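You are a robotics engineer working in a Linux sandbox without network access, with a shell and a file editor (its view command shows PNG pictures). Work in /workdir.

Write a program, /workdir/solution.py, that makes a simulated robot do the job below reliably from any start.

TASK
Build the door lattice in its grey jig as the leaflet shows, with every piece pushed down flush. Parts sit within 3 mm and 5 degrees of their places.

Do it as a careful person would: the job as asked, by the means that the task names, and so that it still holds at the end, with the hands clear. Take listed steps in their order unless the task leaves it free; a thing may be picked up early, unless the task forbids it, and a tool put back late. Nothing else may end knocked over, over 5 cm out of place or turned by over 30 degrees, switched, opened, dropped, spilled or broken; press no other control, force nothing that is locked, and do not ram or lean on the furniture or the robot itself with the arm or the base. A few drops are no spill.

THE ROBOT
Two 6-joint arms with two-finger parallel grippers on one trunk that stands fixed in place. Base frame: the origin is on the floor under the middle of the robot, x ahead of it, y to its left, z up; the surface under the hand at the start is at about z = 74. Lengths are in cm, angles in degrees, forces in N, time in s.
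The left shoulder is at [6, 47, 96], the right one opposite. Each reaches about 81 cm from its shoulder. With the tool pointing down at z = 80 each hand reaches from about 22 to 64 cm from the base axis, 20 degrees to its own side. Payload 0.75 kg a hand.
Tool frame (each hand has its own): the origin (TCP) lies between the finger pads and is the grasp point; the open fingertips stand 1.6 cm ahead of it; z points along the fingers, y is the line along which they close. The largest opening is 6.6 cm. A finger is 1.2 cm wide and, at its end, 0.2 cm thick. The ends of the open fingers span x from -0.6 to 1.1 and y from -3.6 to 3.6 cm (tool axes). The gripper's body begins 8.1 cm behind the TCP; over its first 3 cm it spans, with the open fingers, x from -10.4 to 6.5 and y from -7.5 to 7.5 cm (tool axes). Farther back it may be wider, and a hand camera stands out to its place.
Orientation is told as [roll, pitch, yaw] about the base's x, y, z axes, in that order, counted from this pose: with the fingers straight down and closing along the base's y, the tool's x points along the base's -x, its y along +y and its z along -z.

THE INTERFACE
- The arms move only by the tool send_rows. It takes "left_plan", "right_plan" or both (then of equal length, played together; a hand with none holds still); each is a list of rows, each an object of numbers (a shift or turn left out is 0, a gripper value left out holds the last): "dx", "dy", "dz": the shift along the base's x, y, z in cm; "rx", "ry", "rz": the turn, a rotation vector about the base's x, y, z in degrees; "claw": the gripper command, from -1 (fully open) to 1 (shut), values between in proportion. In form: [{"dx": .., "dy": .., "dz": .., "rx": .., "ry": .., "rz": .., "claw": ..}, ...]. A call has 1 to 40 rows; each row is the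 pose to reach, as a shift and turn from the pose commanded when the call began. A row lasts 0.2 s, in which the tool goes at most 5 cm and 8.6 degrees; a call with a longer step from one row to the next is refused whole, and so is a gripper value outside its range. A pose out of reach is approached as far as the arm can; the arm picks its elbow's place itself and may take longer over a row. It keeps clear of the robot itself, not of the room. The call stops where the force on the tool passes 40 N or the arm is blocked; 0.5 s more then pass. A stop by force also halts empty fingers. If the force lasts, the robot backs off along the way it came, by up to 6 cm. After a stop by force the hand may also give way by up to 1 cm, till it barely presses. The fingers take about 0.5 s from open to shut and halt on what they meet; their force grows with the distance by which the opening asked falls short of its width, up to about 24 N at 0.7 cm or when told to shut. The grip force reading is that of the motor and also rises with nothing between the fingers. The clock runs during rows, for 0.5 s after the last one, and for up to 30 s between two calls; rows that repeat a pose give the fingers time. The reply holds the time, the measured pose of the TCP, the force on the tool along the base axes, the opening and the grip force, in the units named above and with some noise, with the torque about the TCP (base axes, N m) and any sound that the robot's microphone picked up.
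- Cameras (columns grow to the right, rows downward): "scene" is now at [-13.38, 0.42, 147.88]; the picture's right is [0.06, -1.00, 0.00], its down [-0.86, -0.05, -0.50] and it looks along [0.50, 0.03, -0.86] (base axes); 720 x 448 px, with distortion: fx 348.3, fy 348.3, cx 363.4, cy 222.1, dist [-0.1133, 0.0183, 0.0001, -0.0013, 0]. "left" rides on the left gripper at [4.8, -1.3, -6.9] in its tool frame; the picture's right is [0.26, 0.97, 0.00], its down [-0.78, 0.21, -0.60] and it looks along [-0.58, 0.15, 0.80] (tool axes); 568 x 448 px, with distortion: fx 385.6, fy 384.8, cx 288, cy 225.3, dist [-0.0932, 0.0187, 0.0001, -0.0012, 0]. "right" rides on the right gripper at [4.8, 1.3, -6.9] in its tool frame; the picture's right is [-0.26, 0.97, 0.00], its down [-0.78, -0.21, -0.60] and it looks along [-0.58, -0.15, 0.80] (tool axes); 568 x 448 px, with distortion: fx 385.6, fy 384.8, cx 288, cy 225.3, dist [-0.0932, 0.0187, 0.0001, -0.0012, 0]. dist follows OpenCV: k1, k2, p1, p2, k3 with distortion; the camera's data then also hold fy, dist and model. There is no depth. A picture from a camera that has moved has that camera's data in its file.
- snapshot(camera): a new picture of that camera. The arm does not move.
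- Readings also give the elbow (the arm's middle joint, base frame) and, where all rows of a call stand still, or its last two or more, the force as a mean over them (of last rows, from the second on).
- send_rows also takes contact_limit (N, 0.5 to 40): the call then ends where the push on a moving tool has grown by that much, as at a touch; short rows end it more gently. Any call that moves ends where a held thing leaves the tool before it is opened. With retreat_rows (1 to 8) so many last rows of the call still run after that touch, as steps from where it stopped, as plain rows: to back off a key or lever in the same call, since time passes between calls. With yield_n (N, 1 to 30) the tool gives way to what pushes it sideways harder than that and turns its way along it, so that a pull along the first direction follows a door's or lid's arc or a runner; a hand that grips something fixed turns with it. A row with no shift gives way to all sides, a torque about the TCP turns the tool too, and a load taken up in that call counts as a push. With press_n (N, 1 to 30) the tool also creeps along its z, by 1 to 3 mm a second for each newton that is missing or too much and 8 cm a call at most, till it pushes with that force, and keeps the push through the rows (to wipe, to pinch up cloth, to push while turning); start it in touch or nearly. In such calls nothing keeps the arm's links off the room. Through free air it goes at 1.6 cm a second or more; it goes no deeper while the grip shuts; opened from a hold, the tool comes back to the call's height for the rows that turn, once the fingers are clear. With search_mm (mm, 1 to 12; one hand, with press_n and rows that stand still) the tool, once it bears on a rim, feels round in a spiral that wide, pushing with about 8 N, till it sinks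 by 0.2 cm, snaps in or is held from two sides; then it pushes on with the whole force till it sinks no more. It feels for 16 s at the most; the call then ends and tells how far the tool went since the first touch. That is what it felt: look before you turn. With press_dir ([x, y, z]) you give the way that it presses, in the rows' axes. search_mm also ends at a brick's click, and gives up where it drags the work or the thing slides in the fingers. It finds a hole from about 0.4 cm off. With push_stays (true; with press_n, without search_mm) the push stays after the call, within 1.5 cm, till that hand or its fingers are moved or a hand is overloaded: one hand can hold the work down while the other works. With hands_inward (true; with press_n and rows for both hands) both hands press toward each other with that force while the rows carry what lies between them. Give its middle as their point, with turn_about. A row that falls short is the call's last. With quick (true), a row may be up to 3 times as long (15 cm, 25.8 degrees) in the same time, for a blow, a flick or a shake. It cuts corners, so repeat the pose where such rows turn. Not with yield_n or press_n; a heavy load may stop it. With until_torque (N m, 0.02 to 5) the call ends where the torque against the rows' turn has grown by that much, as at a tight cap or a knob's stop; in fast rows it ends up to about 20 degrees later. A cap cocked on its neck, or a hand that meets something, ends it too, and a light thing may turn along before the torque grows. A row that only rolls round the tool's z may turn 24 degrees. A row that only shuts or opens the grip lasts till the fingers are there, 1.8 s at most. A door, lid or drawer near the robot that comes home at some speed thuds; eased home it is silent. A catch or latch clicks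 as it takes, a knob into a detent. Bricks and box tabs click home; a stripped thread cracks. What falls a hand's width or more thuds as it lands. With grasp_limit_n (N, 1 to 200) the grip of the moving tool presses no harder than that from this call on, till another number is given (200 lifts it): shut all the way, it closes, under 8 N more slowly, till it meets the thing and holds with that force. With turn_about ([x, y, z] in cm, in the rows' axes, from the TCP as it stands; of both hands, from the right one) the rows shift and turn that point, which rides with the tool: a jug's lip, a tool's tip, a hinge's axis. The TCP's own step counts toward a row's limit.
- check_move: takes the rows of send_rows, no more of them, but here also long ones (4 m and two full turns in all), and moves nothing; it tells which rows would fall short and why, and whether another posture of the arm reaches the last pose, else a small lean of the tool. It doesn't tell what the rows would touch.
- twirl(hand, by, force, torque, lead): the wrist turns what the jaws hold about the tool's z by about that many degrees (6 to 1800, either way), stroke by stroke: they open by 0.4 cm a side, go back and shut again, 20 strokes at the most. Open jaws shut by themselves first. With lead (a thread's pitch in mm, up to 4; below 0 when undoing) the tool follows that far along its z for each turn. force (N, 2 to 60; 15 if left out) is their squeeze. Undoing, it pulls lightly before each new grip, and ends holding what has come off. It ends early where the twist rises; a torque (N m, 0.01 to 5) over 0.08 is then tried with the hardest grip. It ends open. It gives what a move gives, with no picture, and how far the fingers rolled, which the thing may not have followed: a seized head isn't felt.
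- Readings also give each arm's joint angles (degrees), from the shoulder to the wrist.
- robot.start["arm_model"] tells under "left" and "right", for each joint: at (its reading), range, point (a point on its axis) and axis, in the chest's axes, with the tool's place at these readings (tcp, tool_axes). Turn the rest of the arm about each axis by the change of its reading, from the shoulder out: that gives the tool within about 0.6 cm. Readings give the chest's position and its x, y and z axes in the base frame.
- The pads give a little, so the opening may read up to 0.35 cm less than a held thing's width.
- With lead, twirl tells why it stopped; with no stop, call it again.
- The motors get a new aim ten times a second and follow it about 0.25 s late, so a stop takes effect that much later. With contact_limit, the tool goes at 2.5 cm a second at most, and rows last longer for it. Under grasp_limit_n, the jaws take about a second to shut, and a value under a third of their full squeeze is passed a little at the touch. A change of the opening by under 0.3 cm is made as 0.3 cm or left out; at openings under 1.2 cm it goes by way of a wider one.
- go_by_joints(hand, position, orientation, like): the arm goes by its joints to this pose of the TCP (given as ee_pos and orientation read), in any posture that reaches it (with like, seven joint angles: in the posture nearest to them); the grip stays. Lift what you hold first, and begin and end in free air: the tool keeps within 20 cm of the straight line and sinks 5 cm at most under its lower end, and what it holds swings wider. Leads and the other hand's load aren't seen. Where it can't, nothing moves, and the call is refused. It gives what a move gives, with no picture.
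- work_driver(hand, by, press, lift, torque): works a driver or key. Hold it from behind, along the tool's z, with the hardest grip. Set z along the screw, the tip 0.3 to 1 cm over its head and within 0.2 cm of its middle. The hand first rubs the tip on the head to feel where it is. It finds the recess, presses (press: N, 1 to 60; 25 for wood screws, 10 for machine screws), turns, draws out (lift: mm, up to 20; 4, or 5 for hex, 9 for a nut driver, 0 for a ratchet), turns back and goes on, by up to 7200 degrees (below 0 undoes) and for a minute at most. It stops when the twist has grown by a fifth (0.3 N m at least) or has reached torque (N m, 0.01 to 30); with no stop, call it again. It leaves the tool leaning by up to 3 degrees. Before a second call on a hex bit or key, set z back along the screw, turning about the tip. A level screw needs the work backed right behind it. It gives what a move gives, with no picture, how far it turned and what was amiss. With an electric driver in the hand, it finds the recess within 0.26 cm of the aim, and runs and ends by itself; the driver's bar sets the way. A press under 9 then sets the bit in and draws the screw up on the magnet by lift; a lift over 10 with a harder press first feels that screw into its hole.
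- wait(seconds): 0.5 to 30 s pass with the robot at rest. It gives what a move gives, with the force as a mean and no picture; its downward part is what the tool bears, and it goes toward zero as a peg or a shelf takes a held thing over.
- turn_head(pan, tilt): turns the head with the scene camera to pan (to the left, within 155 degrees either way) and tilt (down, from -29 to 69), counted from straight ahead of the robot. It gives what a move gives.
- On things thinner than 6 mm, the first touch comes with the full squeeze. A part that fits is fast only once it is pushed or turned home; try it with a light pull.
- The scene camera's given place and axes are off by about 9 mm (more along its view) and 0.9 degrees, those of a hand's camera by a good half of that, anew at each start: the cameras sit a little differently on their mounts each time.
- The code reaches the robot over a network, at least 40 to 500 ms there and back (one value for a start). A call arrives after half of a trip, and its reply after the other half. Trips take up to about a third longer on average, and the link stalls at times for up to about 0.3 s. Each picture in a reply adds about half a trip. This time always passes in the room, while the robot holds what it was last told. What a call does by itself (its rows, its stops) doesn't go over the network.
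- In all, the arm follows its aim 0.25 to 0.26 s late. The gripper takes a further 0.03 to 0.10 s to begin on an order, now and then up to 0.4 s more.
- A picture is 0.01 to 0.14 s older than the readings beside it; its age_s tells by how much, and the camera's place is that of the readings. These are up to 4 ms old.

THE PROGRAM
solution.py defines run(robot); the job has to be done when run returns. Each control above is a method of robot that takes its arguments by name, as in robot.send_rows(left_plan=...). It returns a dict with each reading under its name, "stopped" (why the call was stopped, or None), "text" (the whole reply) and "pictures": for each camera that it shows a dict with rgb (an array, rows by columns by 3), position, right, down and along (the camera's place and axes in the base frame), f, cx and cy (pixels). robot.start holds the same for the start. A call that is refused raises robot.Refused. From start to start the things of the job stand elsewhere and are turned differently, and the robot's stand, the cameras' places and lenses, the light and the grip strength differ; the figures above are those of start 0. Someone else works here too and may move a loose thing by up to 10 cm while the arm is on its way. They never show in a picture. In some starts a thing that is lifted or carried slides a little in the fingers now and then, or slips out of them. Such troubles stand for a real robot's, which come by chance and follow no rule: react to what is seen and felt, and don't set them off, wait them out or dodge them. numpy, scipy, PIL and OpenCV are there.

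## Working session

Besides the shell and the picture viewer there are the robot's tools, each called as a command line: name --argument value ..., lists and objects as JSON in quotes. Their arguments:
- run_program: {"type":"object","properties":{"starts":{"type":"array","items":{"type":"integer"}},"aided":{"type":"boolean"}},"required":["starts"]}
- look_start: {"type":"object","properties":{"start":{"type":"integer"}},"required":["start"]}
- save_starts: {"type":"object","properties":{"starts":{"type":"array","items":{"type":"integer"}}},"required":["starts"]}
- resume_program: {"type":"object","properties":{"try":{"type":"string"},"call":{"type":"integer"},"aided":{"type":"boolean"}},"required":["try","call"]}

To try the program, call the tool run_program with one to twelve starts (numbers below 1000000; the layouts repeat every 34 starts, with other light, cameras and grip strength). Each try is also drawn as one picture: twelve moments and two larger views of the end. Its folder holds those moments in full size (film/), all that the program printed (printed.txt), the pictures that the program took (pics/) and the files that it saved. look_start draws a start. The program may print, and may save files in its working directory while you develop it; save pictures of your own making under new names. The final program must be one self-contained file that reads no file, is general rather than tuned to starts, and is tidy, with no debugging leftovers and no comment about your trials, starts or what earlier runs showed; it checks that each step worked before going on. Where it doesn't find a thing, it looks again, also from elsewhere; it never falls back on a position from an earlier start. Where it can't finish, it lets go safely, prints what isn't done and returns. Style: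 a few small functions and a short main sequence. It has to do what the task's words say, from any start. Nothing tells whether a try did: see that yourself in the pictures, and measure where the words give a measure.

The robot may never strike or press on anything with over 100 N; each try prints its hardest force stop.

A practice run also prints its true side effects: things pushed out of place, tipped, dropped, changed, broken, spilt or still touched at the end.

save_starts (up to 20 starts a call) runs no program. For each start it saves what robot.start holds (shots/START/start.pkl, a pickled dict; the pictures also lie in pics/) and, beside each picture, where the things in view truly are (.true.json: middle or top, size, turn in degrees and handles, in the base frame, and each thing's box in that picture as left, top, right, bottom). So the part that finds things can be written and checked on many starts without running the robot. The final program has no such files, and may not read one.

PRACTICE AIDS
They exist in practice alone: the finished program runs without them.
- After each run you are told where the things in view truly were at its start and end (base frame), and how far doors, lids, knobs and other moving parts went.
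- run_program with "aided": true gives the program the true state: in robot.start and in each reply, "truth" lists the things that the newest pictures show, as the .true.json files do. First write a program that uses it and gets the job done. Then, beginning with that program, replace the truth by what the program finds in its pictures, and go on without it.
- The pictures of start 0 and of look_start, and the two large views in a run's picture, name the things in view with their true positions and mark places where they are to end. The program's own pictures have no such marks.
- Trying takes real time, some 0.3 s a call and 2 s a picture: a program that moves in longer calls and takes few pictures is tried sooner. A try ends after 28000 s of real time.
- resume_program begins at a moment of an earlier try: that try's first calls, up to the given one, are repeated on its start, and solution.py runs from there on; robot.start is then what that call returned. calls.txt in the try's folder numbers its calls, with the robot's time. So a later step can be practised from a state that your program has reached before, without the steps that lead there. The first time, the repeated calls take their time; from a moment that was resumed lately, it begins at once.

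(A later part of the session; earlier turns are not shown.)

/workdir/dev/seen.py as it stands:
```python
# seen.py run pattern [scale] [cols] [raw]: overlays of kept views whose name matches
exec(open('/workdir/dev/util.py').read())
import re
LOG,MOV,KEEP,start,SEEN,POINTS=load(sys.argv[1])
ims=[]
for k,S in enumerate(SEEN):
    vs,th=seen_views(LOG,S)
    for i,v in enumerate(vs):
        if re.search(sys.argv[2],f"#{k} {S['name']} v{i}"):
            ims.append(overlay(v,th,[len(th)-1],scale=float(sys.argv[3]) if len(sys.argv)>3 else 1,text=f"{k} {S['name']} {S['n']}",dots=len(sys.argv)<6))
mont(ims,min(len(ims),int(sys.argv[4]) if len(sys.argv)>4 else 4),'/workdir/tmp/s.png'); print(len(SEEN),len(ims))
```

```bash
cd /workdir && for s in 0 7; do echo == $s; sed -n '/POINT bar 3 done/,$p' runs/032_start$s/printed.txt | grep -v "look\|settle\|  # \|press [29] " | sed -e 's/along=\[[^]]*\] aside=\[[^]]*\]/rub/' -e 's/  */ /g' | cut -c1-130 | head -90; done
```

```text
== 0
POINT bar 3 done 268
bar 4 left (0, 0, 0, 20, 1.2) True 2.1
 measure bar 4 0.98 [ 0.03 -0. -0.06 0.47 -0.12 0.03] [-0.47 27.83 -1.06 0.47 -0.12 0.03]
 gripped 1.12 [ 0.03 0.06 0.14 -0.25 0.06 -0.2 ]
POINT bar 4 held 278
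 measure bar 4 0.58 [-0.17 -0.15 0.23 -1.71 -0.13 0.35] [-10.5 0.15 3.19 -1.53 1.18 -89.98]
 go up=0.73 aside=[ 0. 0.4 -0.4 0.35 -0.35 0. ] swing=[0. 0. 0. 0.2 0.2 0. ] -> [ 0.22 0. 0.75 -0.01 0.13 -0.19] 0.75
 go along=[-0.4 -0.1] -> [-0.21 -0.16 0.71 -0.19 0.24 -0.12] 0.71
 go up=0.73 aside=[ 0. 0.4 -0.4 0.35 -0.35 0. ] swing=[0. 0. 0. 0.2 0.2 0. ] -> [-0.15 -0.13 0.73 -0.1 0.03 -0.08] 0.73
 measure bar 4 0.98 [-0.03 0.02 -0.01 1.84 -0.04 0.03] [-10.22 -0.03 -0.11 1.48 1.41 90.02]
POINT bar 4 done 300
bar 5 left (0, 0, 180, 20, 1.2) True 2.1
 measure bar 5 0.96 [ 0.05 -0.03 -0.06 0.86 -0.13 0.02] [-0.45 31.59 -1.06 0.86 -0.13 0.02]
 gripped 1.12 [ 0.07 -0.05 0.05 -0.04 0.05 0.18]
POINT bar 5 held 310
 measure bar 5 0.9 [ 0.15 0.03 0.13 -1.89 0.45 -0.09] [ -0.3 10.14 3.13 -0.39 -2.98 179.83]
 go up=1.67 down=3.0 -> [ 0.08 -0.05 1.43 -0.32 -0.14 -0.05] 1.43
 go up=1.28 down=3.0 -> [ 0.02 0.02 1.37 0.05 -0.04 -0.08] 1.37
 go up=1.22 down=3.0 -> [ 0.03 0.02 1.37 -0.04 -0.04 -0.05] 1.37
 go rub ahead=[ 1. -1. 0.] left=[0. 0. 0.] -> [ 0.04 0.02 1.37 -0.04 0.06 -0.14] 1.37
 go up=1.22 down=3.0 -> [ 0.03 0.03 1.37 0.05 0.06 -0.07] 1.37
 go rub ahead=[ 1.5 -1.5 0. ] left=[0. 0. 0.] -> [ 0.03 0.03 1.36 -0.04 0.16 -0.14] 1.36
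 go up=1.21 down=3.0 -> [ 0.04 0.03 1.36 0.05 -0.04 -0.08] 1.36
 go rub ahead=[ 2. -2. 0.] left=[0. 0. 0.] -> [ 0.03 0.04 1.36 -0.04 -0.03 -0.25] 1.36
 go up=1.21 down=3.0 -> [ 0.03 0.03 1.35 0.15 0.17 -0.2 ] 1.35
 go rub ahead=[ 2.2 -2.2 0. ] left=[0. 0. 0.] -> [ 0.01 0.04 1.36 -0.04 0.06 -0.04] 1.36
 go up=1.21 down=3.0 -> [ 0.02 0.04 1.35 -0.04 0.06 -0.04] 1.35
 go rub ahead=[ 2.2 -2.2 0. ] left=[0. 0. 0.] -> [ 0.04 0.03 1.34 -0.04 0.06 -0.14] 1.34
 go up=1.34 ahead=0 left=0 down=0 -> [-0.03 0. 1.62 0.05 -0.15 0.2 ] 1.62
 go up=0.9 aside=[ 0. 0.4 -0.4 0.35 -0.35 0. ] swing=[0. 0. 0. 0.2 0.2 0. ] -> [ 0.03 -0.07 0.99 -0.23 -0.03 -0.06] 0.99
 measure bar 5 0.89 [ 0.07 0.07 1.26 -1.65 -0.12 -0.15] [ 0.07 10.27 1.16 -1.65 -0.12 -0.15]
 push bar 5 left [0. 0. 0.8] [ -5.24 -19.54 -29.69] 24
 press 16 [-0.02 -0.04 1.09]
 press 24 [-0.04 0.05 0.73]
 press 24 [-0.04 0.05 0.72]
 measure bar 5 0.9 [ 0.04 0.03 0.75 -2.4 -0.18 -0.09] [ 0.04 10.23 0.65 -2.4 -0.18 -0.09]
 push bar 5 left [10.2 0. 0.8] [-11.51 -42.97 -28.5 ] 24
 press 16 [0.13 0.65 0.02]
 measure bar 5 0.86 [ 0.05 -0.01 0.94 -0.14 3.3 -0.08] [ 0.05 10.19 0.84 -0.14 3.3 -0.08]
 push bar 5 left [-10.2 0. 0.8] [0. 0. 0.] 27
 press 16 [-0.2 0.1 0.16]
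 press 27 [-0.17 0.07 0.14]
 press 27 [-0.17 0.07 0.14]
 measure bar 5 0.89 [ 0.04 -0. 0.77 0.36 -0.9 -0.02] [ 0.04 10.2 0.67 0.36 -0.9 -0.02]
 push bar 5 left [10.2 0. 0.8] [-11.51 -42.97 -28.5 ] 24
 press 16 [0.15 0.09 0.17]
 press 24 [0.16 0.05 0.15]
 press 24 [0.16 0.07 0.14]
 measure bar 5 0.84 [ 0.01 0.04 0.84 1.7 1.58 -0.09] [ 0.01 10.24 0.74 1.7 1.58 -0.09]
 push bar 5 left [-10.2 0. 0.8] [0. 0. 0.] 27
 press 16 [-0.07 0.05 0.17]
 press 27 [-0.09 -0.12 0.17]
 press 27 [-0.08 -0.12 0.16]
 measure bar 5 0.88 [ 0.05 -0.01 0.76 1.36 -0.47 -0.04] [ 0.05 10.19 0.66 1.36 -0.47 -0.04]
 push bar 5 left [10.2 0. 0.8] [-11.51 -42.97 -28.5 ] 24
 press 16 [0.23 0.08 0.19]
 press 24 [0.16 0.08 0.15]
 press 24 [0.17 0.11 0.15]
 measure bar 5 0.89 [ 0.01 0.02 0.79 1.68 0.69 -0.03] [ 0.01 10.22 0.69 1.68 0.69 -0.03]
 push bar 5 left [-10.2 0. 0.8] [0. 0. 0.] 27
 press 16 [-0.07 0.05 0.16]
 press 27 [-0.06 0.04 0.15]
 press 27 [-0.06 0.04 0.15]
 measure bar 5 0.88 [ 0.04 -0.02 0.75 1.84 -0.27 0.01] [ 0.04 10.18 0.65 1.84 -0.27 0.01]
 push bar 5 left [10.2 0. 0.8] [-11.51 -42.97 -28.5 ] 30
 press 16 [ 0.09 -0.15 0.18]
 press 30 [-0.13 0.13 0.21]
 press 30 [-0.04 0. 0.18]
 measure bar 5 0.89 [ 0.01 -0. 0.75 1.53 0.04 0.02] [ 0.01 10.2 0.65 1.53 0.04 0.02]
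bar 5 left (1.5, 0.0, 180, 20, 1.2) True 2.3
 measure bar 5 0.93 [ 0.01 -0.03 -0.06 1.1 0.1 -0.1 ] [ 0.02 10.16 0.59 2.63 0.15 -0.08]
 gripped 1.12 [-0.09 0.01 -0. 0.05 -0.1 -0.36]
POINT bar 5 held+ 482
 measure bar 5 0.79 [-0.12 0. 0.08 -1.37 -0.28 0.25] [ -0.04 10.38 2.88 -0.78 2.86 -179.69]
 go up=1.94 down=3.0 -> [ 0.11 -0.1 1.71 -0.34 -0.39 -0.08] 1.72
 go up=1.57 down=3.0 -> [ 0.1 -0.09 1.61 -0.25 -0.39 -0.01] 1.62
 go up=1.47 down=3.0 -> [ 0.09 -0.08 1.61 -0.25 -0.29 -0.01] 1.62
 go rub ahead=[ 1. -1. 0.] left=[0. 0. 0.] -> [-0.07 0.03 1.51 -0.05 -0.19 -0.08] 1.51
 go up=1.36 down=3.0 -> [-0.07 0.01 1.51 -0.05 -0.09 -0.07] 1.51
 go rub ahead=[ 1. -1. 0.] left=[0. 0. 0.] -> [-0.12 0.01 1.47 0.13 0.11 -0.03] 1.46
 go up=1.31 down=3.0 -> [-0.11 0.01 1.47 0.04 0.32 0.02] 1.46
 go rub ahead=[ 1.5 -1.5 0. ] left=[0. 0. 0.] -> [-0.09 0.02 1.44 0.04 0.01 -0. ] 1.44
 go up=1.29 down=3.0 -> [-0.08 0.02 1.45 -0.06 0.01 0.03] 1.45
 go rub ahead=[ 2. -2. 0.] left=[0. 0. 0.] -> [-0.1 0. 1.2 0.04 0.02 0.01] 1.2
 go up=1.05 down=3.0 -> [-0.08 -0.01 1.02 0.13 0.22 -0. ] 1.01
 go rub ahead=[ 2. -2. 0.] left=[0. 0. 0.] -> [-0.03 -0.03 0.94 -0.06 -0.18 0.05] 0.94
 go up=0.94 ahead=0 left=0 down=0 -> [-0.03 -0.02 0.94 0.03 0.22 -0.06] 0.93
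 go up=0.9 aside=[ 0. 0.4 -0.4 0.35 -0.35 0. ] swing=[0. 0. 0. 0.2 0.2 0. ] -> [ 0.07 -0.08 0.85 0.03 -0.07 -0.17] 0.86
 measure bar 5 0.88 [-0.01 0.02 0.76 -0.61 0.21 -0.08] [-0.01 10.22 0.66 -0.61 0.21 -0.08]
 push bar 5 left [0. 0. 0.8] [ -5.24 -19.54 -29.69] 24
== 7
POINT bar 3 done 213
bar 4 left (0, 0, 0, 20, 1.2) True 2.0
 measure bar 4 0.98 [ 0.03 -0.01 -0.05 0.49 -0.1 0.03] [-0.47 27.82 -1.05 0.49 -0.1 0.03]
 gripped 1.11 [-0.05 0.01 -0.04 -0.04 0.11 -0.26]
POINT bar 4 held 223
 measure bar 4 0.63 [-0.19 -0.11 0.23 -0.63 0.95 0.37] [-10.49 0.15 3.12 -0.03 1.16 -89.65]
 go up=0.92 aside=[ 0. 0.4 -0.4 0.35 -0.35 0. ] swing=[0. 0. 0. 0.2 0.2 0. ] -> [ 0.28 -0.04 0.93 0.11 -0.14 -0.27] 0.93
 go along=[-0.4 -0.1] -> [-0.16 -0.04 0.85 -0.16 0.37 -0.09] 0.85
 go up=0.92 aside=[ 0. 0.4 -0.4 0.35 -0.35 0. ] swing=[0. 0. 0. 0.2 0.2 0. ] -> [-0.15 -0.05 0.75 0.01 0.05 -0.04] 0.75
 measure bar 4 0.96 [-0.04 0.01 0.01 1.71 -0.08 0.09] [-10.21 -0.04 -0.09 1.4 1.28 90.08]
POINT bar 4 done 245
bar 5 left (0, 0, 0, 20, 1.2) True 2.0
 measure bar 5 0.96 [ 0.05 -0.03 -0.06 0.76 -0.11 0.06] [-0.45 31.59 -1.06 0.76 -0.11 0.06]
 gripped 1.12 [-0. 0.02 0.03 0.09 0.27 -0.05]
POINT bar 5 held 255
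 measure bar 5 0.84 [-0.2 -0.03 0.18 2.31 0.52 0.12] [-0.35 10.14 3.09 2.3 0.55 0.07]
 go up=1.59 down=3.0 -> [-0.11 0.1 1.48 0.14 0.28 -0.19] 1.48
 go up=1.33 down=3.0 -> [-0.06 0.08 1.43 0.14 0.18 0.01] 1.43
 go up=1.28 down=3.0 -> [-0.06 0.07 1.43 0.23 0.18 -0.05] 1.43
 go rub ahead=[ 1. -1. 0.] left=[0. 0. 0.] -> [-0.04 0.04 1.37 0.14 0.08 -0.2 ] 1.37
 go up=1.22 down=3.0 -> [-0.02 0.03 1.38 0.24 0.08 -0.15] 1.38
 go rub ahead=[ 1.5 -1.5 0. ] left=[0. 0. 0.] -> [-0.05 0.03 1.37 0.23 0.18 -0.05] 1.37
 go up=1.22 down=3.0 -> [-0.02 0.02 1.34 0.24 0.07 -0.05] 1.34
 go rub ahead=[ 2. -2. 0.] left=[0. 0. 0.] -> [-0.16 0.08 0.97 0.23 0.38 -0.17] 0.96
 go up=0.96 ahead=0 left=0 down=0 -> [-0.09 0.03 0.98 0.23 0.27 0.04] 0.98
 go up=0.9 aside=[ 0. 0.4 -0.4 0.35 -0.35 0. ] swing=[0. 0. 0. 0.2 0.2 0. ] -> [-0.02 -0.03 1.03 0.14 -0.02 -0.31] 1.04
 measure bar 5 0.88 [-0.04 0.05 0.78 -1.84 0.12 -0.18] [-0.04 10.25 0.68 -1.84 0.12 -0.18]
 push bar 5 left [0. 0. 0.8] [ -5.24 -19.54 -29.69] 24
 press 16 [ 0.05 -0.12 0.77]
 press 24 [ 0.04 -0.11 0.77]
 press 24 [ 0.04 -0.11 0.76]
 measure bar 5 0.88 [-0.06 0.01 0.75 2.34 0.02 -0.12] [-0.06 10.21 0.65 2.34 0.02 -0.12]
 push bar 5 left [-10.2 0. 0.8] [0. 0. 0.] 27
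 press 16 [-0.09 -0.04 0.18]
 press 27 [-0.05 -0.06 0.15]
 press 27 [-0.07 -0.05 0.17]
 measure bar 5 0.86 [-0.06 0.05 0.95 2.34 -3.58 0.13] [-0.06 10.25 0.85 2.34 -3.58 0.13]
 push bar 5 left [10.2 0. 0.8] [-11.51 -42.97 -28.5 ] 30
 press 16 [0.01 0.08 0.23]
 press 30 [0.05 0.05 0.13]
 press 30 [0.04 0.04 0.11]
 measure bar 5 0.86 [-0.03 0.01 0.75 1.76 0.8 -0.01] [-0.03 10.21 0.65 1.76 0.8 -0.01]
 push bar 5 left [-10.2 0. 0.8] [0. 0. 0.] 24
 press 16 [-0.1 -0.13 0.16]
 press 24 [-0.09 -0.14 0.15]
 press 24 [-0.09 -0.13 0.15]
 measure bar 5 0.86 [-0.07 -0.01 0.71 1.41 0.35 -0.13] [-0.07 10.19 0.61 1.41 0.35 -0.13]
 push bar 5 left [-10.2 0. 0.8] [0. 0. 0.] 27
 press 16 [-0.11 -0. 0.16]
 press 27 [-0.08 -0.01 0.15]
 press 27 [-0.09 -0. 0.15]
 measure bar 5 0.86 [-0. -0.02 0.74 0.43 -0.22 -0.15] [-0. 10.18 0.64 0.43 -0.22 -0.15]
 push bar 5 left [10.2 0. 0.8] [-11.51 -42.97 -28.5 ] 30
 press 16 [ 0.16 -0.02 0.16]
 press 30 [ 0.22 0.68 -0.01]
 measure bar 5 0.86 [-0.14 -0. 0.76 1.84 0.51 0.12] [-0.14 10.2 0.66 1.84 0.51 0.12]
bar 5 left (1.5, 0.0, 180, 20, 1.2) True 2.2
 measure bar 5 0.9 [ 0.1 -0.03 -0.04 0.98 0.06 -0.14] [-0.04 10.17 0.62 2.81 0.57 -0.02]
 gripped 1.12 [0.07 0.06 0.05 0.2 0.13 0.01]
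POINT bar 5 held+ 387
 measure bar 5 0.68 [-0. 0.02 0.22 -2.38 -0.8 0.4 ] [ -0.21 10.21 2.94 -1.79 4. -179.5 ]
 go up=1.8 down=3.0 -> [-0.02 -0.06 1.73 -0.2 0.13 0. ] 1.72
 go up=1.57 down=3.0 -> [-0.03 -0.04 1.72 -0.1 0.12 -0.14] 1.72
 go up=1.57 down=3.0 -> [-0.02 -0.03 1.72 -0.1 0.02 -0.13] 1.72
 go rub ahead=[ 1. -1. 0.] left=[0. 0. 0.] -> [ 0. 0.07 1.54 -0.01 -0.08 -0.17] 1.54
 go up=1.39 down=3.0 -> [ 0.03 0.04 1.23 0.09 0.12 -0.33] 1.23
 go rub ahead=[ 1. -1. 0.] left=[0. 0. 0.] -> [ 0.03 -0. 1.03 -0.1 -0.16 0.26] 1.03
 go up=0.88 down=3.0 -> [0.01 0.02 0.87 0.09 0.04 0.17] 0.87
 go rub ahead=[ 1. -1. 0.] left=[0. 0. 0.] -> [ 0.01 0.01 0.88 -0.19 -0.06 0.19] 0.88
 go up=0.88 ahead=0 left=0 down=0 -> [ 0.02 0.01 0.88 -0. 0.03 0.11] 0.88
 go up=0.9 aside=[ 0. 0.4 -0.4 0.35 -0.35 0. ] swing=[0. 0. 0. 0.2 0.2 0. ] -> [ 0.04 0.03 0.85 -0.19 -0.08 -0.32] 0.85
 measure bar 5 0.87 [-0.01 0.02 0.69 -0.14 -0.04 -0.18] [-0.01 10.22 0.59 -0.14 -0.04 -0.18]
 push bar 5 left [0. 0. 0.8] [ -5.24 -19.54 -29.69] 24
 press 16 [ 0.03 -0.09 0.68]
 press 24 [ 0.02 -0.04 0.48]
 press 24 [ 0.03 -0.04 0.47]
 measure bar 5 0.89 [-0.01 0.04 0.47 0.71 1.88 -0.11] [-0.01 10.24 0.37 0.71 1.88 -0.11]
 push bar 5 left [-10.2 0. 0.8] [0. 0. 0.] 24
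 press 16 [-0.12 -0.03 0.12]
 press 24 [-0.1 -0.02 0.12]
 press 24 [-0.1 -0.02 0.12]
 measure bar 5 0.86 [ 0. -0.01 0.64 2.04 -1.22 -0.11] [ 0. 10.19 0.54 2.04 -1.22 -0.11]
 push bar 5 left [10.2 0. 0.8] [-11.51 -42.97 -28.5 ] 27
 press 16 [ 0.06 -0.04 0.08]
 press 27 [ 0.05 -0.07 0.05]
 measure bar 5 0.86 [ 0.02 0.04 0.47 1.5 1.68 -0.02] [ 0.02 10.24 0.37 1.5 1.68 -0.02]
 push bar 5 left [-10.2 0. 0.8] [0. 0. 0.] 24
 press 16 [-0.05 0.01 0.13]
 press 24 [-0.04 -0. 0.12]
 press 24 [-0.05 -0. 0.12]
```

```bash
cd /workdir && for s in 0 1 3 4 7; do echo == $s; grep -B2 "POINT bar [1-4] done" runs/032_start$s/printed.txt | grep measure | sed -e 's/  */ /g'; done; grep -n "# .* call" runs/032_start0/printed.txt | sed -n 18,30p
```

```text
== 0
 measure bar 1 0.96 [-0.05 0.04 -0.02 1.06 -0.05 0.02] [10.16 -0.05 -0.12 0.87 0.8 90.02]
 measure bar 2 0.92 [-0.05 0.03 -0.02 -0.69 0.04 -0.07] [ 3.27 -0.05 -0.12 -0.57 -0.51 89.93]
 measure bar 3 0.99 [ 0.05 -0.03 -0.02 0.52 0. 0.04] [-3.27 0.05 -0.12 0.41 0.41 90.04]
 measure bar 4 0.98 [-0.03 0.02 -0.01 1.84 -0.04 0.03] [-10.22 -0.03 -0.11 1.48 1.41 90.02]
== 1
 measure bar 1 0.96 [ 0.05 0.07 -0.02 1.22 0.1 -0.09] [10.13 0.05 -0.12 0.88 1.04 89.9 ]
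 measure bar 2 0.99 [ 0.04 0.04 -0.02 0.46 0.04 -0.09] [ 3.26 0.04 -0.12 0.33 0.39 89.91]
 measure bar 3 0.99 [ 0.04 0.03 -0.02 0.91 -0. 0.03] [-3.33 0.04 -0.12 0.72 0.71 90.03]
 measure bar 4 0.96 [-0.06 0.06 -0.01 1.8 0.01 0.03] [-10.26 -0.06 -0.11 1.41 1.42 90.02]
== 3
 measure bar 1 0.95 [ 0.04 0.02 -0.03 1.12 0.03 -0.08] [10.18 0.04 -0.13 0.86 0.9 89.92]
 measure bar 2 0.99 [-0.02 0.01 -0.02 0.58 0.02 -0.25] [ 3.29 -0.02 -0.12 0.44 0.47 89.75]
 measure bar 3 0.98 [-0.01 0.05 -0.02 1.19 0.01 -0.03] [-3.35 -0.01 -0.12 0.93 0.94 89.97]
 measure bar 4 0.97 [ 0.01 0.05 -0. 1.79 -0.02 0.03] [-10.25 0.01 -0.1 1.43 1.39 90.03]
== 4
 measure bar 1 0.96 [ 0. 0.02 -0.03 1.12 -0.01 0.01] [10.18 0. -0.13 0.88 0.88 90.01]
 measure bar 2 0.98 [ 0.03 0.03 -0.02 -0.63 0.1 -0.09] [ 3.27 0.03 -0.12 -0.57 -0.42 89.91]
 measure bar 3 0.94 [ 0.04 -0.01 -0.02 0.08 0.05 0.13] [-3.29 0.04 -0.12 0.03 0.1 90.13]
 measure bar 4 0.97 [-0.02 0.04 0.01 1.8 -0.06 0.06] [-10.24 -0.02 -0.09 1.46 1.37 90.05]
== 7
 measure bar 1 0.96 [ 0.04 0.03 -0.02 1.1 0.06 -0.07] [10.17 0.04 -0.12 0.81 0.91 89.93]
 measure bar 2 1.0 [ 0.05 -0.05 -0. 0.08 1.78 179.93] [ 3.35 0.05 -0.1 0.85 -0.93 -90.06]
 measure bar 3 0.99 [-0. 0.05 -0.01 0.16 0. 0.01] [-3.35 -0. -0.11 0.12 0.13 90.01]
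 measure bar 4 0.96 [-0.04 0.01 0.01 1.71 -0.08 0.09] [-10.21 -0.04 -0.09 1.4 1.28 90.08]
116:      # 17 call 220
124:      # 18 call 236
129:      # 19 call 240
136:      # 20 call 252
144:      # 21 call 268
149:      # 22 call 272
156:      # 23 call 284
164:      # 24 call 300
169:      # 25 call 304
176:      # 26 call 316
197:      # 27 call 343
208:      # 28 call 358
217:      # 29 call 371
```

```bash
cd /workdir && cat dev/z2.py dev/mont.py; python3 dev/seen.py 032_start0 '^#2[5-6] ' 2 2 raw
```

```text
# z2.py half scale cols run:k:view:x,y,z ... : zoomed crops
exec(open('/workdir/dev/util.py').read())
exec("def crop"+open('/workdir/dev/zoom.py').read().split("def crop")[1].split("ims=[]")[0])
ims=[];C={}
for a in sys.argv[4:]:
    run,k,i,P=a.split(':')
    if run not in C: C[run]=load(run)
    LOG,SEEN=C[run][0],C[run][4]
    vs,th=seen_views(LOG,SEEN[int(k)]); ims.append(crop(vs[int(i)],np.array(eval(P),float),int(sys.argv[1]),int(sys.argv[2]),text=a))
mont(ims,int(sys.argv[3]),'/workdir/tmp/s.png')
import sys, cv2, numpy as np
def mont(ims, cols, out, rot=False, scale=1):
    ims=[cv2.imread(i) if isinstance(i,str) else i for i in ims]
    if rot: ims=[i[::-1,::-1] for i in ims]
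    h=max(i.shape[0] for i in ims); w=max(i.shape[1] for i in ims)
    ims=[cv2.copyMakeBorder(np.ascontiguousarray(i),0,h-i.shape[0],0,w-i.shape[1],cv2.BORDER_CONSTANT) for i in ims]
    while len(ims)%cols: ims.append(np.zeros_like(ims[0]))
    m=np.vstack([np.hstack(ims[i:i+cols]) for i in range(0,len(ims),cols)])
    if scale!=1: m=cv2.resize(m,None,fx=scale,fy=scale,interpolation=cv2.INTER_CUBIC if scale>1 else cv2.INTER_AREA)
    cv2.imwrite(out,m)
if __name__=='__main__':
    mont(sys.argv[5:], int(sys.argv[2]), sys.argv[1], sys.argv[3]=='1', float(sys.argv[4]))
def plot(series, title='', size=(600, 420), lines=False):
    """series: list of (x, y, colour)"""
    W,H=size; im=np.full((H,W,3),255,np.uint8)
    xs=np.concatenate([np.ravel(s[0]) for s in series]); ys=np.concatenate([np.ravel(s[1]) for s in series])
    x0,x1,y0,y1=xs.min(),xs.max(),ys.min(),ys.max(); x1+=1e-6; y1+=1e-6
    X=lambda x:(45+(np.array(x)-x0)/(x1-x0)*(W-60)).astype(int); Y=lambda y:(H-25-(np.array(y)-y0)/(y1-y0)*(H-50)).astype(int)
    def ticks(a,b):
        st=10**np.floor(np.log10((b-a)/3)); st*=5 if (b-a)/st>20 else 2 if (b-a)/st>10 else 1
        return np.arange(np.ceil(a/st),b/st)*st
    for t in ticks(x0,x1): cv2.line(im,(int(X(t)),20),(int(X(t)),H-20),(225,225,225)); cv2.putText(im,f'{t:.3g}',(int(X(t))-10,H-5),0,.4,(0,0,0))
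    for t in ticks(y0,y1): cv2.line(im,(40,int(Y(t))),(W,int(Y(t))),(225,225,225)); cv2.putText(im,f'{t:.3g}',(2,int(Y(t))+4),0,.4,(0,0,0))
    for x,y,c in series:
        P=np.c_[X(np.ravel(x)),Y(np.ravel(y))]
        if lines: cv2.polylines(im,[P.astype(np.int32)],False,c,1,cv2.LINE_AA)
        for p in P: cv2.circle(im,tuple(map(int,p)),2,c,-1)
    cv2.putText(im,title,(50,15),0,.55,(0,0,0)); return im
69 3
```

```bash
cd /workdir && python3 dev/z2.py 40 6 4 032_start0:28:0:10.2,10.2,0.7 032_start0:28:0:3.3,10.2,0.7 032_start0:28:0:-3.3,10.2,0.7 032_start0:28:0:-10.2,10.2,0.7 032_start0:28:1:10.2,10.2,0.7 032_start0:28:1:3.3,10.2,0.7 032_start0:28:1:-3.3,10.2,0.7 032_start0:28:1:-10.2,10.2,0.7 032_start0:24:0:10.2,10.2,0.7 032_start0:24:0:3.3,10.2,0.7 032_start0:24:0:-3.3,10.2,0.7 032_start0:24:0:-10.2,10.2,0.7
```

```text
(no output)
```

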